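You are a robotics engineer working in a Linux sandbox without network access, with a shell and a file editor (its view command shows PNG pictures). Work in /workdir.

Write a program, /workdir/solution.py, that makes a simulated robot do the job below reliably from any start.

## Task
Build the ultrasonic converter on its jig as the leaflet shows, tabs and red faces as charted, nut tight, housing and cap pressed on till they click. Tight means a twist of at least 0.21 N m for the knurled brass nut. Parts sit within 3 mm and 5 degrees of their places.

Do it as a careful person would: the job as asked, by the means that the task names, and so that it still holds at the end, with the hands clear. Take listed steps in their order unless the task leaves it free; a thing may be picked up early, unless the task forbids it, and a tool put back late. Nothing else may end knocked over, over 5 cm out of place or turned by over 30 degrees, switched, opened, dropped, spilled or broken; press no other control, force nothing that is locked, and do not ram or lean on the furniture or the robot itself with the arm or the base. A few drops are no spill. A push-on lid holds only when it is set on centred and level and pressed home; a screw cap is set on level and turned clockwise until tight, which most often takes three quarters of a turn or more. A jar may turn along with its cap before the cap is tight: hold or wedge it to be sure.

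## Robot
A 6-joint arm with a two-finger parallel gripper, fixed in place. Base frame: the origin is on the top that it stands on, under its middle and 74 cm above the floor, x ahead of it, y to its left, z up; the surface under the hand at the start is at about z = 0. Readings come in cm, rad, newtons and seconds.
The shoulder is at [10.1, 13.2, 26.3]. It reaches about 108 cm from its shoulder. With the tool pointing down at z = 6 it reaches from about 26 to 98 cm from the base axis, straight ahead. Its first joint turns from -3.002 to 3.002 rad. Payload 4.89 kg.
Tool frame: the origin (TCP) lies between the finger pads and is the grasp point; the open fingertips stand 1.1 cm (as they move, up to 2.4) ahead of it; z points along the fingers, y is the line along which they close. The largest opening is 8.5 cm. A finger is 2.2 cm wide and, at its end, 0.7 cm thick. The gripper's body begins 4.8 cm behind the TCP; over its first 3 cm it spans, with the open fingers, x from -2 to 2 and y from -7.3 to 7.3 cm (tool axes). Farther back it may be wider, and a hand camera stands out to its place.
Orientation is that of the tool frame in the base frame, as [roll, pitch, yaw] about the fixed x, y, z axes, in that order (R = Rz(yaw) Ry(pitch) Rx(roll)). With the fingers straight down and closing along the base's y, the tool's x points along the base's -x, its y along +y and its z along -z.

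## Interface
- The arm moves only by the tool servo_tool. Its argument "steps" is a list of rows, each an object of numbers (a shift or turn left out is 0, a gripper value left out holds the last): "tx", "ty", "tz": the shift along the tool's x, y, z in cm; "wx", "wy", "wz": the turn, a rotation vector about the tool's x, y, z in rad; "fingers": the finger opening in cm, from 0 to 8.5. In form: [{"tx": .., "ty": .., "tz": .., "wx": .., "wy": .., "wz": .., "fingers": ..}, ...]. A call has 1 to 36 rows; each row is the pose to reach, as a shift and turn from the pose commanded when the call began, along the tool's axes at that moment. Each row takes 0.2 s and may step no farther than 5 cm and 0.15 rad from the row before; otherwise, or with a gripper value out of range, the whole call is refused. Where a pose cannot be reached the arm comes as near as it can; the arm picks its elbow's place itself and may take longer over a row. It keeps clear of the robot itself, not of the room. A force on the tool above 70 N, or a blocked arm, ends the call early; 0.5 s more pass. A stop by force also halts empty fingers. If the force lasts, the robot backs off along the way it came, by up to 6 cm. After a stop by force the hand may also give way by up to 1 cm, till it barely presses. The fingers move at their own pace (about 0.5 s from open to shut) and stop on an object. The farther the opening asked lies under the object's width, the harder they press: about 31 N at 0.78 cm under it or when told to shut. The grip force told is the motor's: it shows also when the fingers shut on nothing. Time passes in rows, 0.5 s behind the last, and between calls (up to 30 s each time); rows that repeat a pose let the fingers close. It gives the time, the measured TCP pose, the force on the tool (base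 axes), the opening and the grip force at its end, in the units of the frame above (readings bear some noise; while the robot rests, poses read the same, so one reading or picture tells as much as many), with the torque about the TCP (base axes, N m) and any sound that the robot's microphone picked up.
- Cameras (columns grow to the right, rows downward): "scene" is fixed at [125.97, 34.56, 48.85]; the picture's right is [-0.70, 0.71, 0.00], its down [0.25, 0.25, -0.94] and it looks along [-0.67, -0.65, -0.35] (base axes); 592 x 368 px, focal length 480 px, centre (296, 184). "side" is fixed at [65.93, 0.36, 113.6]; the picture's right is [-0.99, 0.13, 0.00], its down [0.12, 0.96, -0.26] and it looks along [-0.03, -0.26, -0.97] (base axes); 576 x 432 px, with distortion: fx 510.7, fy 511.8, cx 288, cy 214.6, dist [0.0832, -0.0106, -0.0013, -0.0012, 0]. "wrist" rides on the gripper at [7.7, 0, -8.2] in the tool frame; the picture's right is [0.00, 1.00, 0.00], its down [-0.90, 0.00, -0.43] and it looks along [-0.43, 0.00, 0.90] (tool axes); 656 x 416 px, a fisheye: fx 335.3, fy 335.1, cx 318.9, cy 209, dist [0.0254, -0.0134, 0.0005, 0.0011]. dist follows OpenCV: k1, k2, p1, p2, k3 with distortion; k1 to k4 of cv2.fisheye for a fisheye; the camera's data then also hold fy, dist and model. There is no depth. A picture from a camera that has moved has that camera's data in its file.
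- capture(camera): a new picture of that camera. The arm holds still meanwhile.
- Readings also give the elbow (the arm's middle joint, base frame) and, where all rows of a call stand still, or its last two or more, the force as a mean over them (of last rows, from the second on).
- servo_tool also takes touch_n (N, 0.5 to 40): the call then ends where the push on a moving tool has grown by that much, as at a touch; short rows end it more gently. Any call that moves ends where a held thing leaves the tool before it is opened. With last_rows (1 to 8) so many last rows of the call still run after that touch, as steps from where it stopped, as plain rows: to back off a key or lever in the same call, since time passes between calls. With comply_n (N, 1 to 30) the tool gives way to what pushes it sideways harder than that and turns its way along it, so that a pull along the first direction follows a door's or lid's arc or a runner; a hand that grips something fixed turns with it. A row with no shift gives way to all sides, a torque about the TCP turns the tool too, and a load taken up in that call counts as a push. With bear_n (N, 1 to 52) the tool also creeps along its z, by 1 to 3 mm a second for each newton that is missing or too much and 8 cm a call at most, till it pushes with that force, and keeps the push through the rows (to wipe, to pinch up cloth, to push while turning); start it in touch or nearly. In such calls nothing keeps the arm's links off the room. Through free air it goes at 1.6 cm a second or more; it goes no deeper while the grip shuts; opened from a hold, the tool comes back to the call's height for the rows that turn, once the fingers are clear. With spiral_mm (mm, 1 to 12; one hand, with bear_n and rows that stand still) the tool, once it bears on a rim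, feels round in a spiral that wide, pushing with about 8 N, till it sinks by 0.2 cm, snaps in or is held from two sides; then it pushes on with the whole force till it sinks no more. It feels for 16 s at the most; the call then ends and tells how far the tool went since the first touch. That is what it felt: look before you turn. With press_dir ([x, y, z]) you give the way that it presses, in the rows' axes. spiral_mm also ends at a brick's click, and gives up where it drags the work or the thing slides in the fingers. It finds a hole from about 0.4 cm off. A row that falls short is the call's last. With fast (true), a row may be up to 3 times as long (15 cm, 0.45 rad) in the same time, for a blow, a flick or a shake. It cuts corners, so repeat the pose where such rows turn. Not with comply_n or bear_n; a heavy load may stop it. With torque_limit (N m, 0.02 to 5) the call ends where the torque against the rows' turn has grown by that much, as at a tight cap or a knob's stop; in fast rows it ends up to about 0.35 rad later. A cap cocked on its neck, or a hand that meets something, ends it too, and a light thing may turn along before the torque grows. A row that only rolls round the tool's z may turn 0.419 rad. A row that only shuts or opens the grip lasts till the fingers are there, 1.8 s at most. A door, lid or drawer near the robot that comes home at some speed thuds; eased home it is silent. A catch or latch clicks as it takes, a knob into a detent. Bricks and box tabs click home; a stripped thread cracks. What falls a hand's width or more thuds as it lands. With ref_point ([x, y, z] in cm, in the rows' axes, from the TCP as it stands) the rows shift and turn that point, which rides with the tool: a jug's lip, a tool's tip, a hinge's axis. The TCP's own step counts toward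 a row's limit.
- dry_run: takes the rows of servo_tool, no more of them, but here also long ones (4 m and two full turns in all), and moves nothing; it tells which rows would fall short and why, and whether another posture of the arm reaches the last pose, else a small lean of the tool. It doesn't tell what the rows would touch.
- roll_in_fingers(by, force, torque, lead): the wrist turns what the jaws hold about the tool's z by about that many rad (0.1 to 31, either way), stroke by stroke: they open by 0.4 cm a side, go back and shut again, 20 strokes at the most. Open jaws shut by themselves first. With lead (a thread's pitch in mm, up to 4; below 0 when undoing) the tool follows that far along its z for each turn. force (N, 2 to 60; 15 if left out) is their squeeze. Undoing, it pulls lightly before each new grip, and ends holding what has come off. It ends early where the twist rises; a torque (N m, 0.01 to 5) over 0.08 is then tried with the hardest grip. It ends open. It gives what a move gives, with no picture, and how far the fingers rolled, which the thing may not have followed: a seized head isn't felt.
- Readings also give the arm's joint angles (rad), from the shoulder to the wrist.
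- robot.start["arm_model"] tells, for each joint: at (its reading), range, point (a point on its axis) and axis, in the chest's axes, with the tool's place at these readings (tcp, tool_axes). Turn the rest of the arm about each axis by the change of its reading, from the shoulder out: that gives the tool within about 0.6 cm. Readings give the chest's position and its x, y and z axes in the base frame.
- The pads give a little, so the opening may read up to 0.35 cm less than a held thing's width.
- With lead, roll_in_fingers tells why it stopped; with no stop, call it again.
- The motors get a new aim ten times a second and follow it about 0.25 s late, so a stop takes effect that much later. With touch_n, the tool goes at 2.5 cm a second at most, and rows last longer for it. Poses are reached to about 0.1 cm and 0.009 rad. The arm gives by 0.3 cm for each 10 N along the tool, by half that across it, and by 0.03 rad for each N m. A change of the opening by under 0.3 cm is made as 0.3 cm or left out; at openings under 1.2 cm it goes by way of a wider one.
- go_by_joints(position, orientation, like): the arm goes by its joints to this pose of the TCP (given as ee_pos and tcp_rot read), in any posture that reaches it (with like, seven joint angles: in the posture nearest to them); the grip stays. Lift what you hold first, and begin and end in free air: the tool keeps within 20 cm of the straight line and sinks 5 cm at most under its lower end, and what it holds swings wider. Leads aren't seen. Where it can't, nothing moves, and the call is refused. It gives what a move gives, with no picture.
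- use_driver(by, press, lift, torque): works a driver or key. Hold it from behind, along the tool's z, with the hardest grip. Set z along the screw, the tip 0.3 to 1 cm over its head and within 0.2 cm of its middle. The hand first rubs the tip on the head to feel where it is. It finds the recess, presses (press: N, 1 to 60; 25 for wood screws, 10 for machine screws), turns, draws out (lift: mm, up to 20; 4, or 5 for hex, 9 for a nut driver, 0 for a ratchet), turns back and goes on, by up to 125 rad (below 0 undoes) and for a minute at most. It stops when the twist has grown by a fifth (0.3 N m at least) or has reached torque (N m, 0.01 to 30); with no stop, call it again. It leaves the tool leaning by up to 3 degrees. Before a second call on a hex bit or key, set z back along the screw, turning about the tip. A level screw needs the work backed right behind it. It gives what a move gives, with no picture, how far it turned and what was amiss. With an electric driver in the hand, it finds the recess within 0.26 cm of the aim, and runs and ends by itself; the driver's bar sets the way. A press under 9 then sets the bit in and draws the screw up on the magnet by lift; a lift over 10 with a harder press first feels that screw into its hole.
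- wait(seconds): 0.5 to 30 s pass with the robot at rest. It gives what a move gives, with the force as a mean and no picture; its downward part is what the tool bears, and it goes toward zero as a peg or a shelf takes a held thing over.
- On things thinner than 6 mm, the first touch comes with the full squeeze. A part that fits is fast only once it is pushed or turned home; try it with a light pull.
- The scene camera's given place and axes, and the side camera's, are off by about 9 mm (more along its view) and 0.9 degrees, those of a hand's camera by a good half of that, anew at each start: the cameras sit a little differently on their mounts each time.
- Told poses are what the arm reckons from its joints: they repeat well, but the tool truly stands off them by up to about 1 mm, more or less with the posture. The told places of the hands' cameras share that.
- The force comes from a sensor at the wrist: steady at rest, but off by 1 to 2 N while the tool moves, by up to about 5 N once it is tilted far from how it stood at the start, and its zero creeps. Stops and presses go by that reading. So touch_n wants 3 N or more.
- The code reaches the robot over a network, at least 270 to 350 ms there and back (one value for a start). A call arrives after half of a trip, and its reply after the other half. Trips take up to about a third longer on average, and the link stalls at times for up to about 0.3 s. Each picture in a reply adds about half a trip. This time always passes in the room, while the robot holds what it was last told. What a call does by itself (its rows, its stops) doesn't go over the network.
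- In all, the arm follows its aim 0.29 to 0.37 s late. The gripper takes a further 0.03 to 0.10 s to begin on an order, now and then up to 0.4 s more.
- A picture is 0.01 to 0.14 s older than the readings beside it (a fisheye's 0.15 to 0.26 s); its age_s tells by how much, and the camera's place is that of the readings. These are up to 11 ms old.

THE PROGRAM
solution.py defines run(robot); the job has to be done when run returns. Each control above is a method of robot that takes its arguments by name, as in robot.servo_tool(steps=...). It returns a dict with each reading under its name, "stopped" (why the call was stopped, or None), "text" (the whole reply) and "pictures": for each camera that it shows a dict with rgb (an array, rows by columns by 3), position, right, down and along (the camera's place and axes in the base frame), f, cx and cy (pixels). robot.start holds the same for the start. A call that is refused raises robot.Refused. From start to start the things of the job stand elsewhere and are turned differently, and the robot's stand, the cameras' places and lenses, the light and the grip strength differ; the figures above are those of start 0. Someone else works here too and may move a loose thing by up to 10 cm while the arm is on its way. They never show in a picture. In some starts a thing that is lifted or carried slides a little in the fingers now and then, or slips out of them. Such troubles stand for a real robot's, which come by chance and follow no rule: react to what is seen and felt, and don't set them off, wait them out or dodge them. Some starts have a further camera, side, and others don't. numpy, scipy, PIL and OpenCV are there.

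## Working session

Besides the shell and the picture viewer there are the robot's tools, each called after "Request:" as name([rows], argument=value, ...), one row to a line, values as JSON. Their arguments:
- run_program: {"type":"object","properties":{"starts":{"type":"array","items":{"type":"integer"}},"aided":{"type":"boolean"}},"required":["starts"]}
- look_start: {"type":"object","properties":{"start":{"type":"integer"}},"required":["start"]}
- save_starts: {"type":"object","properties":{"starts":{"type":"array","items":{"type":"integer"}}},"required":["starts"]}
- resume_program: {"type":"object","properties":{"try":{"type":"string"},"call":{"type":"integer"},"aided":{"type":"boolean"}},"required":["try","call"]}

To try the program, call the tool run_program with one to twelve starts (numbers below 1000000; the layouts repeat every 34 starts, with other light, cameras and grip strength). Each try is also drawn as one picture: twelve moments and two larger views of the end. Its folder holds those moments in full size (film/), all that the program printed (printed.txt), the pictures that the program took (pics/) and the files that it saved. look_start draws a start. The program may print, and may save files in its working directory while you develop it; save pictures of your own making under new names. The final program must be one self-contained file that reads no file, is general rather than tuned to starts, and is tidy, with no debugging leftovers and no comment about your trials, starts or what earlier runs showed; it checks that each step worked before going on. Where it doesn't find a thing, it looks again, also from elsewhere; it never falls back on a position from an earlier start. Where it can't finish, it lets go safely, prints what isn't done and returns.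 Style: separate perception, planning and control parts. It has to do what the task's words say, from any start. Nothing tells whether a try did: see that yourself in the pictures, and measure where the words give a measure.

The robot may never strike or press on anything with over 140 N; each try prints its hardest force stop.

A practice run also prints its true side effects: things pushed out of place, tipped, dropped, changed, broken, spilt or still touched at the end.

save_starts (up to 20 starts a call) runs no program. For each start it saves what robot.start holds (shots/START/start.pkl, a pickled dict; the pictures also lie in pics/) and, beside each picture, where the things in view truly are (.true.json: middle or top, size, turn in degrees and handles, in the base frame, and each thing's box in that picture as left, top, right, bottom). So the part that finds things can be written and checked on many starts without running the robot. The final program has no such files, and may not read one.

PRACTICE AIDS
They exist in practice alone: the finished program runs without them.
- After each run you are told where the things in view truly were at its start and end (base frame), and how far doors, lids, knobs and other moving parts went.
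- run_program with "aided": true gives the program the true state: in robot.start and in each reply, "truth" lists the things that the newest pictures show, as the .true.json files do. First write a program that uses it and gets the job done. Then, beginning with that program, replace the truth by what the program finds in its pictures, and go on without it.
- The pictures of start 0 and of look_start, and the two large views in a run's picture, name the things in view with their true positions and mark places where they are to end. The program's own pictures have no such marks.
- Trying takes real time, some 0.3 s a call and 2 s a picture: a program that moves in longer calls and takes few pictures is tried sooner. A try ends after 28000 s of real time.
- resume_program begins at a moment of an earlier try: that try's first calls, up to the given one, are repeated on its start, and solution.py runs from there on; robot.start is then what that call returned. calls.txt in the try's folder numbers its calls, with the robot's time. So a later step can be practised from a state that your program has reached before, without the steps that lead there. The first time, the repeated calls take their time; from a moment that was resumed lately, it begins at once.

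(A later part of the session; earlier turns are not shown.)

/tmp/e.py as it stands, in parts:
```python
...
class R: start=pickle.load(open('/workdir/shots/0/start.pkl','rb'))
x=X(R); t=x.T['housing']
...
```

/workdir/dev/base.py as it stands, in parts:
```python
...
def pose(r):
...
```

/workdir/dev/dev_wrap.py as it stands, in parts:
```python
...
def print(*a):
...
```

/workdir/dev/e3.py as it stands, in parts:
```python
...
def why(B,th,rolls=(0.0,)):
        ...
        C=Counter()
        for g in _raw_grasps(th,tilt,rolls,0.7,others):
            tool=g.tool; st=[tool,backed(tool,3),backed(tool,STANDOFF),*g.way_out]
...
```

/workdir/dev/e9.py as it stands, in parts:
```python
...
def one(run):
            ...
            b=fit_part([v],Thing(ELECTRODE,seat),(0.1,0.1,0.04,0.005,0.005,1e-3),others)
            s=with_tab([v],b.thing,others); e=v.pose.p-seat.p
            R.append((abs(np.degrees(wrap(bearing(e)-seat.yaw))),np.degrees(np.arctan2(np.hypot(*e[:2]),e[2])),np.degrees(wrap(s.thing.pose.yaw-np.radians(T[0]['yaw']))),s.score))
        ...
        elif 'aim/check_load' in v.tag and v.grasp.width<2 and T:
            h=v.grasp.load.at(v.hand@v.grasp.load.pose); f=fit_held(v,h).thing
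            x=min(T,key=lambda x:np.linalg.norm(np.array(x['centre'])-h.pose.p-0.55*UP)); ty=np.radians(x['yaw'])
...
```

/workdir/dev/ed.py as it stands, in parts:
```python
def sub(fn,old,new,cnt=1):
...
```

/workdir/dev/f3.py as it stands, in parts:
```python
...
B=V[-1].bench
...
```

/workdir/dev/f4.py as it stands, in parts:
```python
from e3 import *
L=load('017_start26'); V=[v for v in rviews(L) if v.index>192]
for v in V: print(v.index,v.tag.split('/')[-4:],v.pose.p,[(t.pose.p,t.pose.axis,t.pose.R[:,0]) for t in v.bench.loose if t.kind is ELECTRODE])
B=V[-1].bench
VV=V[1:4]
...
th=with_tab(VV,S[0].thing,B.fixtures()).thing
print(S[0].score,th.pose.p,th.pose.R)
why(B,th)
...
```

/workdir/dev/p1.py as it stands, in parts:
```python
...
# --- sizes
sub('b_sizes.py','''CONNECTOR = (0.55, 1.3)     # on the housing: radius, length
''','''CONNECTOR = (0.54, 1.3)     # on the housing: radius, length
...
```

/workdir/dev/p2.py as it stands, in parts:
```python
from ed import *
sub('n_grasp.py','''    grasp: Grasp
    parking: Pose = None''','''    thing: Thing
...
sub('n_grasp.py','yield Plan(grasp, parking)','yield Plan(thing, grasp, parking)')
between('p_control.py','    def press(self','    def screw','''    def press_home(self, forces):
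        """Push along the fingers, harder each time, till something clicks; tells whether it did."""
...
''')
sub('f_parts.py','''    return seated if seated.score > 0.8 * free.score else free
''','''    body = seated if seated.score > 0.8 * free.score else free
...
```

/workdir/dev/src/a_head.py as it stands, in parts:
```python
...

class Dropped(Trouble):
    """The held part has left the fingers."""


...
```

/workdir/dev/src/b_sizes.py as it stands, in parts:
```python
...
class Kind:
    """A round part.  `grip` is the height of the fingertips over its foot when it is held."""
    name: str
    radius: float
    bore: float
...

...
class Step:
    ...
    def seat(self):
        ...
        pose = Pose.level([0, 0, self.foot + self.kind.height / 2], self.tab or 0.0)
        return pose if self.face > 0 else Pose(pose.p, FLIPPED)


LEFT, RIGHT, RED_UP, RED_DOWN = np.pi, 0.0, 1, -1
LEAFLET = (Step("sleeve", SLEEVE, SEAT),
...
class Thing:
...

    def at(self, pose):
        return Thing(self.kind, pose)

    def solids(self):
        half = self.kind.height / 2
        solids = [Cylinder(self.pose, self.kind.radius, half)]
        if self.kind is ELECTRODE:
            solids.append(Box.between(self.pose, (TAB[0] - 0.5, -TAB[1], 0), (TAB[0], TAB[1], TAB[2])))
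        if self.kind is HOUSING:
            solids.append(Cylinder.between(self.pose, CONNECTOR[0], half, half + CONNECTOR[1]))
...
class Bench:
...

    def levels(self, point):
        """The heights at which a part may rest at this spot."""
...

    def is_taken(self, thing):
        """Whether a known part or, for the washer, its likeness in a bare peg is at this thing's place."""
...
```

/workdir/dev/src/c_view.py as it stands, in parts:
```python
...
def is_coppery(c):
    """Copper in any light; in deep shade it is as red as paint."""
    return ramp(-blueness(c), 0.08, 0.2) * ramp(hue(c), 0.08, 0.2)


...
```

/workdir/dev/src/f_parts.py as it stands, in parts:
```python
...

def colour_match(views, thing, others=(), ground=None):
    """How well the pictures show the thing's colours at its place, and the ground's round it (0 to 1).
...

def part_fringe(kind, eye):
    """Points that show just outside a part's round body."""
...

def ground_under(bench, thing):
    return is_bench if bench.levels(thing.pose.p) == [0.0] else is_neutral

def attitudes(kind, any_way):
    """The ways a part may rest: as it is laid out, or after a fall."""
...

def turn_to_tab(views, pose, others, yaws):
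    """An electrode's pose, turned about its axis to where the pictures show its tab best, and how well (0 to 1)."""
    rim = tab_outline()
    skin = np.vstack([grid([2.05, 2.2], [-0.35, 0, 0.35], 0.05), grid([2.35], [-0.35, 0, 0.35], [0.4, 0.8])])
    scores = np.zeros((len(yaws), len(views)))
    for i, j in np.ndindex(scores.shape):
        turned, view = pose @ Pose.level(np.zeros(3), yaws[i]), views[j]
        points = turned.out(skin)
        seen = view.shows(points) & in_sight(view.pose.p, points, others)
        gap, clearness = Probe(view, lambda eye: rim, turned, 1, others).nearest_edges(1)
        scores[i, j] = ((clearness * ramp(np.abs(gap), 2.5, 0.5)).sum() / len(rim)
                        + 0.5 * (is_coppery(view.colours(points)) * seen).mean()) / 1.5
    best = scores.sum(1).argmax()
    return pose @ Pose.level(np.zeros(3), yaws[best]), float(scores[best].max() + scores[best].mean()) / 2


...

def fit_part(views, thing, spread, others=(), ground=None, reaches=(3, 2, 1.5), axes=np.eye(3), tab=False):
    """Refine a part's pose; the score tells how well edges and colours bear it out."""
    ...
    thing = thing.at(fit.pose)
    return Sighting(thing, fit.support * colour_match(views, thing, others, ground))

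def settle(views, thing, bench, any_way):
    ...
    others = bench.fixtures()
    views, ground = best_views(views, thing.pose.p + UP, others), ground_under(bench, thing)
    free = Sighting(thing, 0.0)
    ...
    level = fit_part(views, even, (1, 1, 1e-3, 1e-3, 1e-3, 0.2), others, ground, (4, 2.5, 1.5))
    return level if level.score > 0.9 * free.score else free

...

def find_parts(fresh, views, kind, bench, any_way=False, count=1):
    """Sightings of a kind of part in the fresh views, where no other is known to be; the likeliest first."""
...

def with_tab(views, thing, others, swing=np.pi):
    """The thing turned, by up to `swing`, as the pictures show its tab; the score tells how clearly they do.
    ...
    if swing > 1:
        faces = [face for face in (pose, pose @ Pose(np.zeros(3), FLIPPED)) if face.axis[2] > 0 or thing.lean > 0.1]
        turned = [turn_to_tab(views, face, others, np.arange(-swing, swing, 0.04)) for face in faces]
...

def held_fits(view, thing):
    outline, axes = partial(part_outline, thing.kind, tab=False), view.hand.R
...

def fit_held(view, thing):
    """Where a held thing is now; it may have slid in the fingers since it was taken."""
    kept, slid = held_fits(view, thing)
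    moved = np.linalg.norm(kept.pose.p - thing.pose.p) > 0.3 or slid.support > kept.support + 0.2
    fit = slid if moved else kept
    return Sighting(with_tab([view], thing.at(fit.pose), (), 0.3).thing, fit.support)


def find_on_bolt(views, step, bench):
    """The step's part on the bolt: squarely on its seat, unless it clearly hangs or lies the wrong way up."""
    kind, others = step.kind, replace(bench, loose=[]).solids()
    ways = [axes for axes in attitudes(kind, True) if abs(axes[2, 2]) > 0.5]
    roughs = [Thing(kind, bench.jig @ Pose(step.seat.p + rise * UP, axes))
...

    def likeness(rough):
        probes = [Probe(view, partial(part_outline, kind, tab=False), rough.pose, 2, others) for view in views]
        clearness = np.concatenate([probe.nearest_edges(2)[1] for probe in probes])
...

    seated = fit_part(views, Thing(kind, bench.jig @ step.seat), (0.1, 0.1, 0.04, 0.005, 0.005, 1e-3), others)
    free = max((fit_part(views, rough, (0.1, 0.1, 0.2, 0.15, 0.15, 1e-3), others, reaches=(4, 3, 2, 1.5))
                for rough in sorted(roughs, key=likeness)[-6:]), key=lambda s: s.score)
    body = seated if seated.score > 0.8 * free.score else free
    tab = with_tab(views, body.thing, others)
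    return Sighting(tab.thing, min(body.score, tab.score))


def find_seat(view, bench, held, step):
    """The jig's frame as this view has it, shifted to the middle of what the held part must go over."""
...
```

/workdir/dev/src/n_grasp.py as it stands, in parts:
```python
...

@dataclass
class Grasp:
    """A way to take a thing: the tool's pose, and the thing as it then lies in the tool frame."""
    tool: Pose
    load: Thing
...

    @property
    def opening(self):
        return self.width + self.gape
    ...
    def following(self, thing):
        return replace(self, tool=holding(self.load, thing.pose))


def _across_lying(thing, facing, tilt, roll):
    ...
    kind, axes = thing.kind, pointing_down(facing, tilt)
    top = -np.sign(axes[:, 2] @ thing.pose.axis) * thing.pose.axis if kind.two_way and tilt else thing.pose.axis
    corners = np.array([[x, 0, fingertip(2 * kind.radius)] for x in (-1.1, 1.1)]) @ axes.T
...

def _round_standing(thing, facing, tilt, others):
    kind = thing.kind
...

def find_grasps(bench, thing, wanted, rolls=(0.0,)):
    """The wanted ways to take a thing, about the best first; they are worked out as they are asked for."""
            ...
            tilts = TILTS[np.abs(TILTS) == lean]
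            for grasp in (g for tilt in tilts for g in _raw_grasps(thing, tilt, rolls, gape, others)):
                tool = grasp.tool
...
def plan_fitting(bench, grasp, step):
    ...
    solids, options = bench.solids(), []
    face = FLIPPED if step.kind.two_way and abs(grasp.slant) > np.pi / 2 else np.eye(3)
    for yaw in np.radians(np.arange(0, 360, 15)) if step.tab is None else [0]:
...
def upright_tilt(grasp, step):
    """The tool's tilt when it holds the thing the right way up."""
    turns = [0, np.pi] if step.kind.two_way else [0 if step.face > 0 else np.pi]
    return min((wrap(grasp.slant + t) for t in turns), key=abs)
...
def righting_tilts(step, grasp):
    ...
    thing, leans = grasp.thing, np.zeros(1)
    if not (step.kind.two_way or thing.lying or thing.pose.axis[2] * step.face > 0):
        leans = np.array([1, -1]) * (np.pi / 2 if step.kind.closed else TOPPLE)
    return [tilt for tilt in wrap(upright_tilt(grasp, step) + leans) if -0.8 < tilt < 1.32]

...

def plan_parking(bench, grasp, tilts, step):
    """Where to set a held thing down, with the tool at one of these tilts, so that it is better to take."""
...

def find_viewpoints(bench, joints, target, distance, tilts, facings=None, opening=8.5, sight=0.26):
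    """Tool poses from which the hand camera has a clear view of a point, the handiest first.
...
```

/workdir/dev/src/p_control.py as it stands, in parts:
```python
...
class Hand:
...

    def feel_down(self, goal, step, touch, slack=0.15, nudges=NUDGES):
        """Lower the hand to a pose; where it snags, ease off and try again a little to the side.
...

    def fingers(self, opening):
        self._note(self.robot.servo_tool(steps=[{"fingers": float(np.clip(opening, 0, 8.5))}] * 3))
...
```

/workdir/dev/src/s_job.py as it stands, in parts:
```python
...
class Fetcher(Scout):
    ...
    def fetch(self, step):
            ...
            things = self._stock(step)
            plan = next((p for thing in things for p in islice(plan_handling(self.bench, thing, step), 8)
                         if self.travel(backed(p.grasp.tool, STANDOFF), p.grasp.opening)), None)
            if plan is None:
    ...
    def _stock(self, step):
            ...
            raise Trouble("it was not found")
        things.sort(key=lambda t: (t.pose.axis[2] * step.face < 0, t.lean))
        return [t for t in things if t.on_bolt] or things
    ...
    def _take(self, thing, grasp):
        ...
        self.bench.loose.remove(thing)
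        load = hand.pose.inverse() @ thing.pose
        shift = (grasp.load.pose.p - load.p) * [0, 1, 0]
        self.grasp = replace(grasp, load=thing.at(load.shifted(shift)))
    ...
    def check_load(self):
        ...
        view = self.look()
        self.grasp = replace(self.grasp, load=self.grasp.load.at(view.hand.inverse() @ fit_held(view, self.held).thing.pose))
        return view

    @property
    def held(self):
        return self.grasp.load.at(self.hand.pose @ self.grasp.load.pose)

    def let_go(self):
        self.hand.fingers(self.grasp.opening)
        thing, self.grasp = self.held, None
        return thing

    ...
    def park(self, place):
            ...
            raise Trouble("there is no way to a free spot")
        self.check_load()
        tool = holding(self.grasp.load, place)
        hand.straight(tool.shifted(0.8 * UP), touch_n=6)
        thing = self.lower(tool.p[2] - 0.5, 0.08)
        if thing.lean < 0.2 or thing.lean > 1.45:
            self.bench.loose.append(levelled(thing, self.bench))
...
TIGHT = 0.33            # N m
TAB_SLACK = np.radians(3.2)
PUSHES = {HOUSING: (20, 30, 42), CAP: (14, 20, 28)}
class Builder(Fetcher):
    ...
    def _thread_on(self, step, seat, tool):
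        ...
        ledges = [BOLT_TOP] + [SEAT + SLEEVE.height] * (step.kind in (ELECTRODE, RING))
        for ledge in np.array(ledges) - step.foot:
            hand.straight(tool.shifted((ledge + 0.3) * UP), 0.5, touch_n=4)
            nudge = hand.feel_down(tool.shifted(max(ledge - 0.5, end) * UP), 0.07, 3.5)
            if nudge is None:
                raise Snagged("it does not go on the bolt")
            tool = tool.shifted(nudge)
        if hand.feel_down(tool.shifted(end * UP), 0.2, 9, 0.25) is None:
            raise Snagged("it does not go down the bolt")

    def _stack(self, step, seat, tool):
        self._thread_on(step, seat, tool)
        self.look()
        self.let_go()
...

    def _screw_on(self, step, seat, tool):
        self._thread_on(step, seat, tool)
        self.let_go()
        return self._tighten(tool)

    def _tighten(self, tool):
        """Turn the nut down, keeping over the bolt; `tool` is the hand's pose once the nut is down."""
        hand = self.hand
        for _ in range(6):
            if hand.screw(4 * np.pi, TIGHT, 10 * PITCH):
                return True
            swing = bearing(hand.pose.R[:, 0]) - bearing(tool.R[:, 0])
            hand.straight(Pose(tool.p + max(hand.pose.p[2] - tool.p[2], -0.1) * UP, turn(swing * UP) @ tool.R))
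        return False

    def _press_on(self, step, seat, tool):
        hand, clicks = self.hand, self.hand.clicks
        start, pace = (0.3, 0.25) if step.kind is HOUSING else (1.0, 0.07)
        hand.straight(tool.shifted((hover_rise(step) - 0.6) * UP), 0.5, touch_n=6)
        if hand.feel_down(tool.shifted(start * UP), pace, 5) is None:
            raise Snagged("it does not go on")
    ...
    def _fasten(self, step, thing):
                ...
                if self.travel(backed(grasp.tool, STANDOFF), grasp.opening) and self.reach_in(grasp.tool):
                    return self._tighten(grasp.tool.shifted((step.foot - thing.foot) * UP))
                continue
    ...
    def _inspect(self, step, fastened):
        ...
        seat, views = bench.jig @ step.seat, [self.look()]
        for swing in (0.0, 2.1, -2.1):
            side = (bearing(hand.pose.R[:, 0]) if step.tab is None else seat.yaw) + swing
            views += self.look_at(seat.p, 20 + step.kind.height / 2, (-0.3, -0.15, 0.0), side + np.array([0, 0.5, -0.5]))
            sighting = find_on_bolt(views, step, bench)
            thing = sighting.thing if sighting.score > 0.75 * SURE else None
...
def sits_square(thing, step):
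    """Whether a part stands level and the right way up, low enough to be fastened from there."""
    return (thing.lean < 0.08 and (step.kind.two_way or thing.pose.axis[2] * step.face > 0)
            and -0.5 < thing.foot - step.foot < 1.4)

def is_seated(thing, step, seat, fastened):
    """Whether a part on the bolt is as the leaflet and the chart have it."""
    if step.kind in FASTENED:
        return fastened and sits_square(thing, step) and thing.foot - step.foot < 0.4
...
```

```bash
cd /workdir/dev; cp -r src src_017; cat > g1.py <<'E'
from ed import *
# ---- sizes
sub('b_sizes.py','''    """A round part.  `grip` is the height of the fingertips over its foot when it is held."""''',
'''    """A round part.  `grip` is the height of the fingertips over its foot when it is held.

    A plain one looks the same either way up; a closed one has no hole in its top."""''')
s=open('src/b_sizes.py').read().replace('two_way','plain'); open('src/b_sizes.py','w').write(s)
sub('b_sizes.py','return pose if self.face > 0 else Pose(pose.p, FLIPPED)','return Pose(pose.p, FLIPPED) if self.face < 0 else pose')
between('b_sizes.py','LEFT, RIGHT, RED_UP','\n\n@dataclass\nclass Box','''TAB_LEAD = 0.012    # tightening the nut drags the tabs clockwise, so they are set this much the other way
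LEFT, RIGHT = np.pi + TAB_LEAD, TAB_LEAD
RED_UP, RED_DOWN, EITHER = 1, -1, 0
LEAFLET = (Step("sleeve", SLEEVE, SEAT, EITHER),
           Step("electrode 1", ELECTRODE, SEAT, tab=LEFT), Step("ring 1", RING, 6.1, RED_UP),
           Step("electrode 2", ELECTRODE, 6.75, tab=RIGHT), Step("ring 2", RING, 6.85, RED_DOWN),
           Step("electrode 3", ELECTRODE, 7.5, tab=LEFT), Step("ring 3", RING, 7.6, RED_UP),
           Step("electrode 4", ELECTRODE, 8.25, tab=RIGHT), Step("ring 4", RING, 8.35, RED_DOWN),
           Step("back mass", MASS, 9.0, EITHER), Step("washer", WASHER, 11.2, EITHER), Step("nut", NUT, 11.4, EITHER),
           Step("housing", HOUSING, STEPS[0][1]), Step("cap", CAP, 14.0))
''')
sub('b_sizes.py','''    def at(self, pose):
        return Thing(self.kind, pose)
''','''    def at(self, pose):
        return Thing(self.kind, pose)

    def flipped(self):
        return self.at(self.pose @ Pose(np.zeros(3), FLIPPED))

    def is_way_up(self, step):
        return not self.lying and self.pose.axis[2] * step.face >= 0
''')
between('b_sizes.py','    def levels(self, point):','    def is_taken','''    def covers(self, points, margin=0.0):
        """Which spots lie on a board or on the jig's plate, or within the margin of one."""
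        slabs = [(board, BOARD) for board in self.boards] + [(self.jig, PLATE)]
        return np.any([(np.abs(slab.into(points))[..., :2] < np.add(size[:2], margin)).all(-1) for slab, size in slabs], 0)

    def levels(self, point):
        """The heights at which a part may rest squarely at this spot."""
        for board in self.boards:
            if (np.abs(board.into(point))[:2] < BOARD[:2]).all():
                return [BOARD[2], PEG_LEVEL]
        return [PLATE[2] if self.covers(point) else 0.0]

''')
# ---- parts
s=open('src/f_parts.py').read().replace('two_way','plain'); open('src/f_parts.py','w').write(s)
between('f_parts.py','def colour_match','def part_fringe','''def colour_match(views, thing, others=(), bench=None):
    """How well the pictures show the thing's colours at its place, and the bench's round it (0 to 1).

    With no bench given, the thing may be in the hand's shade, where white looks grey."""
    matches = [[0.5], [0.5], [0.5]]
    for view in views:
        eye = thing.pose.into(view.pose.p)
        patches = dict(enumerate(part_patches(thing.kind, eye)))
        if bench is not None:
            patches[2] = (part_fringe(thing.kind, eye), is_bench)
        for index, (local, test) in patches.items():
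            points = thing.pose.out(local)
            pixels = view.project(points[view.shows(points) & in_sight(view.pose.p, points, others)])
            if len(pixels):
                colours = view.sample(pixels)
                match = (is_neutral if test is is_white and bench is None else test)(colours)
                if test is is_bench:
                    match += is_neutral(colours) * bench.covers(view.on_level(pixels, BOARD[2] / 2), 0.8)
                matches[index].extend(match)
    skin, pin, fringe = map(np.mean, matches)
    return float(skin * (0.5 + 0.5 * pin if thing.kind is HOUSING else 1) * (1 if bench is None else 0.2 + 0.8 * fringe))


def likeness(views, thing, others, bench=None):
    """How clearly the pictures show the thing's edges and colours about its place (0 to 1)."""
    probes = [Probe(view, partial(part_outline, thing.kind, tab=False), thing.pose, 2, others) for view in views]
    clearness = np.concatenate([[]] + [probe.nearest_edges(2)[1] for probe in probes])
    return clearness.sum() / (len(clearness) + 8) * colour_match(views, thing, others, bench)


''')
between('f_parts.py','def ground_under','def attitudes','')
between('f_parts.py','def turn_to_tab','\n\n@dataclass','''def turn_to_tab(views, pose, others, yaws):
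    """An electrode's pose, turned about its axis to where the pictures show its tab best, and how well (0 to 1)."""
    rim, disc = tab_outline(), Cylinder(pose, ELECTRODE.radius, ELECTRODE.height / 2)
    skin = np.vstack([grid([2.05, 2.2], [-0.35, 0, 0.35], 0.05), grid([2.35], [-0.35, 0, 0.35], [0.4, 0.8])])
    scores = np.zeros((len(yaws), len(views)))
    for i, j in np.ndindex(scores.shape):
        turned, view = pose @ Pose.level(np.zeros(3), yaws[i]), views[j]
        points, eye = turned.out(skin), view.pose.p
        telling = view.shows(points) & in_sight(eye, points, others) & ~disc.hides(eye, 2 * points - eye)
        gap, clearness = Probe(view, lambda _: rim, turned, 1, others).nearest_edges(1)
        scores[i, j] = ((clearness * ramp(np.abs(gap), 2.5, 0.5)).sum() / len(rim)
                        + ((is_coppery(view.colours(points)) - 0.5) * telling).mean()) / 1.5
    best = scores.sum(1).argmax()
    return pose @ Pose.level(np.zeros(3), yaws[best]), float(scores[best].max() + scores[best].mean()) / 2
''')
sub('f_parts.py','others=(), ground=None, reaches','others=(), bench=None, reaches')
sub('f_parts.py','colour_match(views, thing, others, ground))','colour_match(views, thing, others, bench))')
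between('f_parts.py','    views, ground = best_views','    return level if','''    views = best_views(views, thing.pose.p + UP, others)
    free = Sighting(thing, 0.0)
    if any_way:
        free = fit_part(views, thing, (1, 1, 0.3, 0.2, 0.2, 0.2), others, bench, (4, 3, 2, 1.5))
    level = fit_part(views, levelled(free.thing, bench), (1, 1, 1e-3, 1e-3, 1e-3, 0.2), others, bench, (4, 2.5, 1.5))
''')
between('f_parts.py','def find_parts','def with_tab','''def _along_sight(view, spot, bench, any_way):
    """The places on a spot's line of sight where the part may rest, squarely or else leaning on something."""
    kind, places = spot.kind, []
    for level in np.linspace(0, PEG_LEVEL, 5) if any_way else [PEG_LEVEL * (kind in ON_PEGS)]:
        place = view.on_level(view.project(spot.pose.p), spot.pose.p[2] - spot.foot + level)
        propped = any_way and bench.covers(place, kind.radius) and level > bench.levels(place)[0] - 0.6
        if propped or min(abs(level - z) for z in bench.levels(place)) < 0.3:
            places.append(spot.at(Pose(place, spot.pose.R)))
    places += [thing.flipped() for thing in places if kind.closed and spot.lying]
    return [thing for thing in places if not bench.is_taken(thing)]


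def find_parts(fresh, views, kind, bench, any_way=False, count=1):
    """Sightings of a kind of part in the fresh views, where no other is known to be; the likeliest first."""
    others = bench.fixtures()
    roughs = [rough for view in fresh for spot in spot_parts(view, kind, attitudes(kind, any_way), open_ground(view, others))
              for rough in _along_sight(view, spot, bench, any_way)]
    roughs.sort(key=lambda t: -likeness(best_views(views, t.pose.p + UP, others), t, others, bench))
    found = [settle(views, rough, bench, any_way) for rough in _distinct(roughs)[:2 * count + 4 + 6 * any_way]]
    return sorted((s for s in found if not bench.is_taken(s.thing)), key=lambda s: -s.score)


''')
sub('f_parts.py','''        faces = [face for face in (pose, pose @ Pose(np.zeros(3), FLIPPED)) if face.axis[2] > 0 or thing.lean > 0.1]''',
'''        faces = [face for face in (pose, thing.flipped().pose) if face.axis[2] > 0 or thing.lean > 0.1]''')
between('f_parts.py','def held_fits','def find_on_bolt','''def fit_held(view, thing):
    """Where a held thing is now; it may have slid in the fingers since it was taken."""
    outline, axes = partial(part_outline, thing.kind, tab=False), view.hand.R
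    kept = fit_edges([view], outline, thing.pose, (0.15, 0.1, 0.03, 0.01, 0.02, 1e-3), (8, 5, 3, 2, 1.5), axes=axes)
    sunk = slide(view, outline, thing.pose, 22, np.array([UP, axes[:, 1]]))
    slid = fit_edges([view], outline, sunk, (0.15, 0.1, 0.4, 0.02, 0.15, 1e-3), (6, 4, 3, 2, 1.5), axes=axes)
    margin = 0.03 if np.linalg.norm(slid.pose.p - kept.pose.p) > 0.3 else 0.2
    moved = np.linalg.norm(kept.pose.p - thing.pose.p) > 0.3 or slid.support > kept.support + margin
    return with_tab([view], thing.at((slid if moved else kept).pose), (), 0.3).thing


''')
between('f_parts.py','\n    def likeness(rough):','    seated = fit_part','    roughs.sort(key=lambda rough: -likeness(views, rough, others))\n')
sub('f_parts.py','for rough in sorted(roughs, key=likeness)[-6:])','for rough in roughs[:6])')
# ---- grasps
sub('n_grasp.py','if kind.two_way and tilt','if kind.plain and tilt')
between('n_grasp.py','def _round_standing','def find_grasps','''def _round_standing(thing, facing, tilt):
    kind = thing.kind
    frame = thing.pose.R if thing.pose.axis[2] > 0 else thing.pose.R @ FLIPPED
    axes, corner = frame @ pointing_down(facing, tilt), 0.8 * np.clip(tilt / 0.8, -1, 1)
    spot = thing.pose.p + (kind.grip - kind.height / 2) * frame[:, 2]
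    return Pose(spot - axes @ [-corner, 0, fingertip(2 * kind.radius)], axes)


def _by_tab(thing, facing, tilt):
    """A flat electrode can't be pinched off the ground, but the edges of its tab can."""
    axes = thing.pose.R @ pointing_down(facing, tilt)
    spot = thing.pose.out([TAB[0] + 0.15, 0, 0.2 + 1.1 * abs(np.sin(tilt))])
    return Pose(spot - axes @ [0, 0, fingertip(2 * TAB[1])], axes)


def _off_the_ground(tool, openings, others):
    """The tool pose, raised between its pads till the fingers clear the bench, the boards and the plate."""
    slabs = [solid for solid in others if solid.pose.p[2] < BOARD[2] and isinstance(solid, Box)]
    gap = min(_nearest(slabs, tool.out(finger_points(round(opening, 1)))) for opening in openings)
    way = UP - tool.R[2, 1] * tool.R[:, 1]
    return tool.shifted(max(0.0, 0.1 - gap) * way / max(way[2], 0.3))


def _pads_hold(grasp):
    """Whether enough of the thing's flank, or of its tab's edge, lies between the pads."""
    kind, by_tab = grasp.load.kind, grasp.width < 2 * grasp.load.kind.radius
    low, length = (np.array([TAB[0], 0, 0]), TAB[2]) if by_tab else (-kind.height / 2 * UP, kind.height)
    flank = grasp.load.pose.out(np.linspace(low, low + length * UP, 21))
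    inside = (np.abs(flank[:, 0]) < 1.0) & (flank[:, 2] < fingertip(grasp.width) - 0.05)
    return inside.mean() * length >= min(0.25 * length, 1.0)


def _raw_grasps(thing, tilt, rolls, gape, others):
    width = 2 * thing.kind.radius
    if thing.kind is ELECTRODE and thing.pose.axis[2] > 0:
        width, tools = 2 * TAB[1], [_by_tab(thing, facing, tilt) for facing in (np.pi, 0) if abs(tilt) < 0.75]
    elif thing.lying:
        tools = [_across_lying(thing, bearing(thing.pose.axis) + way, tilt, roll) for way in (0, np.pi) for roll in rolls]
    else:
        facings = [22.5, -22.5, 157.5, -157.5] if thing.kind is ELECTRODE else np.arange(0, 360, 15)
        tools = [_round_standing(thing, facing, tilt) for facing in np.radians(facings)]
    tools = [_off_the_ground(tool, (width, width + gape), others) for tool in tools]
    return filter(_pads_hold, (Grasp(tool, thing.at(tool.inverse() @ thing.pose), width, gape) for tool in tools))


''')
sub('n_grasp.py','face = FLIPPED if step.kind.two_way and abs','face = FLIPPED if step.face == EITHER and abs')
sub('n_grasp.py','turns = [0, np.pi] if step.kind.two_way else [0 if step.face > 0 else np.pi]','turns = [0, np.pi] if step.face == EITHER else [0 if step.face > 0 else np.pi]')
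between('n_grasp.py','    if not (step.kind.two_way or thing.lying','    return [tilt for tilt in wrap','''    if not (thing.lying or thing.is_way_up(step)):
        leans = np.array([1, -1]) * (np.pi / 2 if step.kind.height > 1 else TOPPLE)
''')
between('n_grasp.py','def plan_parking','def find_viewpoints','''def fitting_grasps(bench, thing, step):
    """The ways to take a thing with which it can go straight to its seat."""
    return (grasp for grasp in find_grasps(bench, thing, partial(fits_on, step)) if plan_fitting(bench, grasp, step))


def plan_parking(bench, grasp, tilts, step):
    """Where to set a held thing down, with the tool at one of these tilts, so that it is better to take."""
    solids = bench.solids()
    for spot in islice(free_spots(bench), 12):
        options = []
        for tilt in tilts:
            for facing in np.radians(np.arange(0, 360, 20)):
                parked = grasp.load.at(Pose(spot, pointing_down(facing, tilt) @ grasp.load.pose.R))
                parked = parked.at(parked.pose.shifted(-parked.foot * UP))
                tool = holding(grasp.load, parked.pose)
                drop = max(0.0, 0.1 - finger_room(tool, grasp.width, []))
                stations = [pose.shifted(drop * UP) for pose in (tool, tool.shifted(3 * UP), backed(tool, STANDOFF))]
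                if (drop < 0.6 and _nearest(solids, thing_points(parked) + UP) > 0.9
                        and all(has_room(pose, grasp.opening, solids, 0.05) for pose in stations)):
                    joints = joints_for(stations[0])
                    cost = abs(joints[4] - np.pi / 2) + 0.2 * abs(joints[5]) + max(0, 5 - arm_room(joints, solids))
                    options.append((cost, parked))
        for _, parked in sorted(options, key=lambda o: o[0]):
            onward = (fitting_grasps(bench, parked, step) if parked.is_way_up(step)
                      else find_grasps(bench, parked, partial(righting_tilts, step)))
            if 0.3 < parked.lean < 1.4 or next(onward, None):
                return parked.pose
            if not (parked.lying or parked.kind is ELECTRODE):
                break
    return None


@dataclass
class Plan:
    """Take a thing; park it for a better grasp, or else bring it to its seat."""
    thing: Thing
    grasp: Grasp
    parking: Pose = None


def plan_handling(bench, things, step):
    """Plans that bring one of the things to its seat, or else stand it up, or else move it; about the best first."""
    rests = [replace(bench, loose=[t for t in bench.loose if t is not thing]) for thing in things]
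    for thing, rest in zip(things, rests):
        yield from (Plan(thing, grasp) for grasp in islice(fitting_grasps(rest, thing, step), 6))
    for thing, rest in zip(things, rests):
        level = partial(level_tilts, thing=thing)
        stages = [(lambda g: [t for t in righting_tilts(step, g) if t < 1.08], [0.0]),
                  (partial(righting_tilts, step), [0.0]), (level, [0.0])]
        stages += [(level, [roll, -roll]) for roll in (0.2, 0.35, 0.5) if thing.lying]
        for tilts, rolls in stages:
            for grasp in islice(find_grasps(rest, thing, tilts, rolls), 6):
                parking = plan_parking(rest, grasp, tilts(grasp), step)
                if parking is not None:
                    yield Plan(thing, grasp, parking)


''')
# ---- control
between('p_control.py','    def feel_down','    def fingers','''    def feel_down(self, goal, step, touch, slack=0.15, ceiling=np.inf):
        """Lower the hand to a pose; where it snags below the ceiling, ease off and try again a little to the side.

        Gives the sideways shift with which it got there, or None."""
        for nudge in NUDGES:
            aim = goal.shifted(nudge)
            if nudge.any():
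                self.shift(0.3 * UP)
                self.straight(aim.shifted((self.pose.p[2] - aim.p[2]) * UP))
            if self.straight(aim, step, touch_n=touch) or self.pose.p[2] - goal.p[2] < slack:
                return nudge
            if self.pose.p[2] > ceiling:
                break
        return None

''')
sub('a_head.py','''class Dropped(Trouble):''','''class UpsideDown(Snagged):
    """The nut's thread takes only one way up, and it is held the other way."""


class Dropped(Trouble):''')
# ---- job
sub('s_job.py','''            plan = next((p for thing in things for p in islice(plan_handling(self.bench, thing, step), 8)
''','''            plan = next((p for p in islice(plan_handling(self.bench, things, step), 16)
''')
sub('s_job.py','things.sort(key=lambda t: (t.pose.axis[2] * step.face < 0, t.lean))','things.sort(key=lambda t: (not t.is_way_up(step), t.lean))')
sub('s_job.py','''        self.grasp = replace(self.grasp, load=self.grasp.load.at(view.hand.inverse() @ fit_held(view, self.held).thing.pose))
        return view
''','''        self.held = fit_held(view, self.held)
        return view
''')
sub('s_job.py','''        return self.grasp.load.at(self.hand.pose @ self.grasp.load.pose)
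''','''        return self.grasp.load.at(self.hand.pose @ self.grasp.load.pose)

    @held.setter
    def held(self, thing):
        self.grasp = replace(self.grasp, load=thing.at(self.hand.pose.inverse() @ thing.pose))
''')
sub('s_job.py','''                    self.check_load()
            self.put_aside(step)''','''                    self.check_load()
                    if isinstance(trouble, UpsideDown):
                        step = replace(step, face=1)
                        self.held = self.held.flipped() if self.held.is_way_up(step) else self.held
            self.put_aside(step)''')
between('s_job.py','        for ledge in np.array(ledges)','    def _stack','''        for ledge in np.array(ledges) - step.foot:
            hand.straight(tool.shifted((ledge + 0.3) * UP), 0.5, touch_n=4)
            touch = tool.p[2] + ledge
            nudge = hand.feel_down(tool.shifted(max(ledge - 0.5, end) * UP), 0.07, 3.5, ceiling=touch + 0.2)
            if nudge is None:
                self.held = self.held.at(self.held.pose.shifted(-np.clip(hand.pose.p[2] - touch, 0, 1) * UP))
                raise Snagged("it does not go on the bolt")
            tool = tool.shifted(nudge)
        if hand.feel_down(tool.shifted(end * UP), 0.2, 9, 0.25) is None:
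            raise Snagged("it does not go down the bolt")

''')
between('s_job.py','    def _screw_on','    def _press_on','''    def _screw_on(self, step, seat, tool):
        self._thread_on(step, seat, tool)
        self.hand.shift(-0.9 * UP, 0.1, touch_n=4)
        if self.held.foot < THREAD_START - 0.6:
            raise UpsideDown("it slides over the thread")
        return self._tighten(step, self.let_go().foot)

    def _tighten(self, step, foot):
        """Turn down the nut that is between the open fingers, keeping upright over the bolt."""
        hand = self.hand
        seated = self.bench.jig.out((step.foot + NUT.grip + fingertip(2 * NUT.radius)) * UP)
        rise = foot - step.foot
        for _ in range(6):
            hand.straight(Pose(seated + rise * UP, pointing_down(bearing(hand.pose.R[:, 0]))), touch_n=8)
            if hand.screw(4 * np.pi, TIGHT, 10 * PITCH):
                return hand.opening > 2 * NUT.radius
            rise = max(hand.pose.p[2] - seated[2], -0.1)
        return False

''')
sub('s_job.py','return self._tighten(grasp.tool.shifted((step.foot - thing.foot) * UP))','return self._tighten(step, thing.foot)')
between('s_job.py','        for swing in (0.0, 2.1, -2.1):','            views += self.look_at(seat.p','''        first = bearing(hand.pose.R[:, 0]) if step.tab is None else seat.yaw + 2.4
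        for swing in (0.0, 1.5, 3.5):
            side = first + swing
''')
sub('s_job.py','side + np.array([0, 0.5, -0.5]))\n            sighting','side + np.array([0, 0.3, -0.3]))\n            sighting')
between('s_job.py','    return (thing.lean < 0.08 and','\n\ndef is_seated','''    return thing.lean < 0.08 and thing.is_way_up(step) and -0.5 < thing.foot - step.foot < 1.4
''')
sub('s_job.py','TAB_SLACK = np.radians(3.2)','TAB_SLACK = np.radians(3.1)')
E
python g1.py && ./mk.sh && grep -n two_way src/*.py; python f3.py; python f4.py | tail -16; sed -i 's/f=fit_held(v,h).thing/f=fit_held(v,h)/' e9.py; python e9.py $(ls ../runs | grep ^017)
```

```text
 [-0.3   0.21  0.93]]
0 {'closed': 2}
10 {}
-10 {}
20 {}
-20 {}
30 {}
-30 {}
40 {}
-40 {}
50 {}
-50 {}
60 {}
-60 {}
70 {}
-70 {}
017_start17 131 electrode 2 [28.62 31.62 39.51  0.63] 1
017_start33 171 electrode 3 [90.08 31.67 23.96  0.85] 1
017_start14 219 electrode 4 [27.33 32.51 57.43  0.82] 1
az 0 15 el 22 60 n 32 bad 0 rms 0.44 score good 0.87 bad []
az 15 45 el 0 22 n 1 bad 0 rms 1.16 score good 0.30 bad []
az 15 45 el 22 60 n 32 bad 2 rms 1.08 score good 0.80 bad [0.82 0.63]
az 45 110 el 22 60 n 17 bad 1 rms 0.88 score good 0.88 bad [0.85]
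az 110 165 el 22 60 n 4 bad 0 rms 0.58 score good 0.91 bad []
az 165 181 el 0 22 n 30 bad 22 rms 1.15 score good 0.44 bad [0.45 0.37 0.5  0.08 0.46]
az 165 181 el 22 60 n 1 bad 0 rms 4.68 score good 0.12 bad []
1 47 [1.41 2.01 1.87] [3.84 3.61 4.26]
-1 17 [2.03 1.85 1.78] [4.53 3.28 3.44]Traceback (most recent call last):
  File "/workdir/dev/f3.py", line 9, in <module>
    print('%.2f'%s.score,th.pose.p,th.pose.axis,B.levels(th.pose.p),'sup %.2f'%f.support,'col',colour_match(vs,th,others),colour_match(vs,th,others,ground_under(B,th)))
                                                                                                                                                    ^^^^^^^^^^^^
NameError: name 'ground_under' is not defined
```

```bash
cd /workdir/dev; sed -i 's/,colour_match(vs,th,others,ground_under(B,th)))/)/' f3.py; python f3.py; cat > f7.py <<'E'
from e3 import *
import sol
ims=[]
for run,i in (('017_start17',131),('017_start33',171),('017_start14',219)):
    L=load(run); v=[v for v in rviews(L) if v.index==i][0]
    st=[s for s in LEAFLET if v.tag.startswith(s.name+':')][0]; seat=v.bench.jig@st.seat; others=replace(v.bench,loose=[]).solids()
    b=fit_part([v],Thing(ELECTRODE,seat),(0.1,0.1,0.04,0.005,0.005,1e-3),others); s=with_tab([v],b.thing,others)
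    print([(x['centre'],x['yaw']) for x in v.truth if 'electrode' in x['name'] and level_gap(x['centre'],seat.p)<1],np.degrees(s.thing.pose.yaw))
    ims.append(crop(draw(canvas(v,5),v,partial(part_outline,ELECTRODE),s.thing.pose,5),v,seat.p,60,5))
sheet(ims,3)
L=load('017_start26'); V=[v for v in rviews(L) if v.index>192]; B=V[-1].bench; VV=V[1:4]
B.loose=[t for t in B.loose if t.kind is not ELECTRODE]
th=with_tab(VV,find_parts(VV,VV,ELECTRODE,B,True)[0].thing,B.fixtures()).thing
for f in (0,np.pi):
    t=sol._by_tab(th,f,0); t2=sol._off_the_ground(t,(1,1.7),B.solids()); P=t2.out(finger_points(1.0)); print(t2.p-t.p,P[:,2].min(),sorted((round(s.distance(P).min(),2),type(s).__name__,str(s.pose.p)) for s in B.solids())[:2])
E
python f7.py
```

```text
0.62 [ 60.66 -23.08   3.44] [ 0.07 -0.99 -0.08] [0.0] sup 0.66 col 0.9766511867905057
0.59 [ 60.64 -23.09   3.49] [ 0.07 -0.99 -0.08] [0.0] sup 0.66 col 0.9766511867905057
0.32 [ 60.66 -23.     3.52] [-0.07  0.99  0.08] [0.0] sup 0.65 col 0.5146761133603239
0.12 [ 59.29 -25.61   2.85] [0.96 0.29 0.  ] [0.0] sup 0.16 col 0.8068372384973748
0.12 [ 64.53 -23.14   5.27] [-0.01 -0.    1.  ] [1.05, 2.0] sup 0.15 col 0.8399364784233113
[([27.5, -44.2, 7.3], -90.0), ([27.5, -43.7, 6.6], 89.0)] -50.490851579264515
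[([22.5, -48.8, 6.6], 89.0), ([22.5, -49.3, 7.3], -89.0), ([22.5, -48.7, 8.1], 86.0)] 109.96278930276618
[([27.5, -48.8, 6.6], 90.0), ([27.5, -49.2, 8.8], -91.0), ([27.5, -49.3, 7.3], -92.0), ([27.5, -48.8, 8.1], 92.0)] -33.565791175386714
[ 0.06 -0.09  0.51] 0.19618331425700264 [(np.float64(-0.49), 'Box', '[ 51.06 -27.59   0.58]'), (np.float64(-0.19), 'Cylinder', '[ 51.05 -27.58   6.41]')]
[ 0.06 -0.09  0.51] 0.19618331425700264 [(np.float64(-0.49), 'Box', '[ 51.06 -27.59   0.58]'), (np.float64(-0.19), 'Cylinder', '[ 51.05 -27.58   6.41]')]
```

View /workdir/v/a.png

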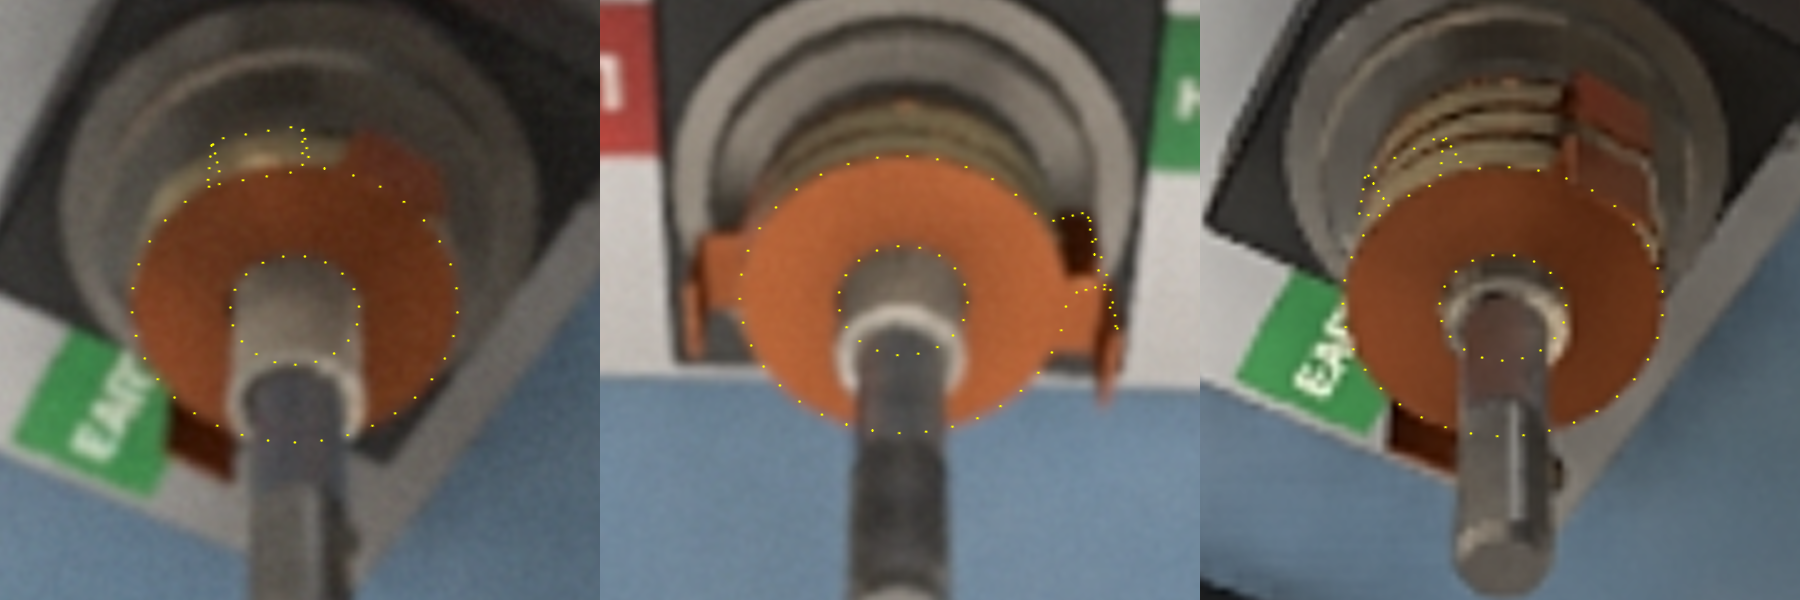

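```bash
cd /workdir/dev; cat > g2.py <<'E'
from ed import *
sub('c_view.py','''    return ramp(-blueness(c), 0.08, 0.2) * ramp(hue(c), 0.08, 0.2)
''','''    return ramp(-blueness(c), 0.08, 0.2) * ramp(hue(c), 0.08, 0.2) * ramp(hue(c), 0.68, 0.56)
''')
sub('f_parts.py','''    tab = with_tab(views, body.thing, others)
''','''    tab = with_tab(views, body.thing, others)
    if body is seated:
        charted = with_tab(views, body.thing, others, 0.15)
        tab = charted if charted.score > 0.8 * tab.score else tab
''')
between('n_grasp.py','@dataclass\nclass Grasp','    @property\n    def way_out','''@dataclass
class Grasp:
    """A way to take a thing: the tool's pose, and the thing as it will lie in the tool frame."""
    thing: Thing
    tool: Pose
    load: Thing
    width: float
    gape: float

    @property
    def opening(self):
        return self.width + self.gape

''')
sub('n_grasp.py','''        return replace(self, tool=holding(self.load, thing.pose))
''','''        return replace(self, thing=thing, tool=thing.pose @ self.thing.pose.inverse() @ self.tool)
''')
between('n_grasp.py','def _raw_grasps','def find_grasps','''def _raw_grasps(thing, tilt, roll, gape, others):
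    """With a roll, the pads meet an electrode askew and set it straight as they shut."""
    width = 2 * thing.kind.radius
    if thing.kind is ELECTRODE and thing.pose.axis[2] > 0:
        width, tools = 2 * TAB[1], [_by_tab(thing, facing, tilt) for facing in (np.pi, 0) if abs(tilt) < 0.75]
    elif thing.lying:
        tools = [_across_lying(thing, bearing(thing.pose.axis) + way, tilt, roll) for way in (0, np.pi)]
    else:
        facings = [22.5, -22.5, 157.5, -157.5] if thing.kind is ELECTRODE else np.arange(0, 360, 15)
        tools = [_round_standing(thing, facing, tilt) for facing in np.radians(facings)]
    tip = Pose(fingertip(width) * UP)
    skew = tip @ Pose(np.zeros(3), turn([roll * (thing.kind is ELECTRODE), 0, 0])) @ tip.inverse()
    tools = [_off_the_ground(tool @ skew, (width, width + gape), others) for tool in tools]
    return filter(_pads_hold, (Grasp(thing.at(thing.pose), tool, thing.at(skew @ tool.inverse() @ thing.pose), width, gape)
                               for tool in tools))


''')
sub('n_grasp.py','''            for grasp in (g for tilt in tilts for g in _raw_grasps(thing, tilt, rolls, gape, others)):''',
'''            for grasp in (g for tilt in tilts for roll in rolls for g in _raw_grasps(thing, tilt, roll, gape, others)):''')
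sub('n_grasp.py','''        stages += [(level, [roll, -roll]) for roll in (0.2, 0.35, 0.5) if thing.lying]''',
'''        rolls = (0.2, 0.35, 0.5) if thing.lying else (0.15, 0.3) if thing.kind is ELECTRODE else ()
        stages += [(level, [roll, -roll]) for roll in rolls]''')
sub('s_job.py','''        load = hand.pose.inverse() @ thing.pose
''','''        load = hand.pose.inverse() @ grasp.tool @ grasp.load.pose
''')
E
python g2.py; sed -i 's/for g in _raw_grasps(th,tilt,rolls,0.7,others)/for g in [g for r in rolls for g in _raw_grasps(th,tilt,r,0.7,others)]/' e3.py; ./mk.sh; cat >> f7.py <<'E'
why(B,th,(0.15,-0.15)); B.loose.append(th); t0=time.time(); p=next(plan_handling(B,[th],LEAFLET[7])); print(p.grasp.tool.axis,p.grasp.load.pose,p.parking,time.time()-t0)
E
python f7.py | tail -22; sed -i 's/s=with_tab(\[v\],b.thing,others); e=/s=find_on_bolt([v],st,v.bench); e=/' e9.py;  python e9.py $(ls ../runs | grep ^017)
```

```text
Traceback (most recent call last):
  File "/workdir/dev/f7.py", line 5, in <module>
    L=load(run); v=[v for v in rviews(L) if v.index==i][0]
                               ~~~~~~^^^
  File "/workdir/dev/lib.py", line 71, in rviews
    st={k:thaw(x) for k,x in L[v.index][2].get('state',{}).items()}
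          ~~~~^^^
  File "/workdir/dev/lib.py", line 63, in thaw
    C=getattr(_sol,x[0]); return C(**{k:thaw(v) for k,v in x[1].items() if k in C.__dataclass_fields__})
                                 ~^^^^^^^^^^^^^^^^^^^^^^^^^^^^^^^^^^^^^^^^^^^^^^^^^^^^^^^^^^^^^^^^^^^^^^
TypeError: Grasp.__init__() missing 1 required positional argument: 'thing'
multiprocessing.pool.RemoteTraceback: 
"""
Traceback (most recent call last):
  File "/workdir/dev/e9.py", line 5, in one
    for v in rviews(L,'^electrode'):
             ~~~~~~^^^^^^^^^^^^^^^^
  File "/workdir/dev/lib.py", line 71, in rviews
    st={k:thaw(x) for k,x in L[v.index][2].get('state',{}).items()}
          ~~~~^^^
  File "/workdir/dev/lib.py", line 63, in thaw
    C=getattr(_sol,x[0]); return C(**{k:thaw(v) for k,v in x[1].items() if k in C.__dataclass_fields__})
                                 ~^^^^^^^^^^^^^^^^^^^^^^^^^^^^^^^^^^^^^^^^^^^^^^^^^^^^^^^^^^^^^^^^^^^^^^
TypeError: Grasp.__init__() missing 1 required positional argument: 'thing'
"""

The above exception was the direct cause of the following exception:

Traceback (most recent call last):
  File "/workdir/dev/e9.py", line 24, in <module>
    res=Pool(2).map(one,sys.argv[1:]); R=np.array([r for a,b in res for r in a]); H=np.array([h for a,b in res for h in b])
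TypeError: Grasp.__init__() missing 1 required positional argument: 'thing'
```

```bash
cd /workdir/dev; sed -i 's/return C(\*\*{k:thaw(v) for k,v in x\[1\].items() if k in C.__dataclass_fields__})/return C(**{k:thaw(x[1].get(k)) for k in C.__dataclass_fields__})/' lib.py; python f7.py | tail -20;  python e9.py $(ls ../runs | grep ^017)
```

```text
0 {}
10 {'closed': 1}
-10 {'closed': 1}
20 {}
-20 {}
30 {}
-30 {}
40 {}
-40 {}
50 {}
-50 {}
60 {}
-60 {}
70 {}
-70 {}
[ 0.36  0.12 -0.93] Pose(p=array([ 2.55, -0.01,  1.52]), R=array([[-0.77,  0.  , -0.64],
       [ 0.  ,  1.  , -0.  ],
       [ 0.64, -0.  , -0.77]])) Pose(p=array([63.14, -6.63,  0.05]), R=array([[ 0.94,  0.34, -0.  ],
       [-0.34,  0.94, -0.  ],
       [ 0.  , -0.  ,  1.  ]])) 0.39824891090393066
017_start23 214 electrode 3 [ 4.68 28.72  7.42  0.74] 1
017_start23 216 electrode 3 [ 4.08 31.79  7.45  0.68] 1
az 0 15 el 22 60 n 32 bad 2 rms 0.44 score good 0.78 bad [0.74 0.68]
az 15 45 el 0 22 n 1 bad 0 rms 2.52 score good 0.31 bad []
az 15 45 el 22 60 n 32 bad 0 rms 1.09 score good 0.75 bad []
az 45 110 el 22 60 n 17 bad 0 rms 1.03 score good 0.74 bad []
az 110 165 el 22 60 n 4 bad 0 rms 0.57 score good 0.75 bad []
az 165 181 el 0 22 n 30 bad 17 rms 1.86 score good 0.35 bad [0.45 0.37 0.46 0.29 0.37]
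az 165 181 el 22 60 n 1 bad 0 rms 4.69 score good 0.11 bad []
1 47 [1.44 2.01 1.87] [3.84 3.61 4.26]
-1 17 [2.03 1.85 1.78] [4.53 3.28 3.44]
```

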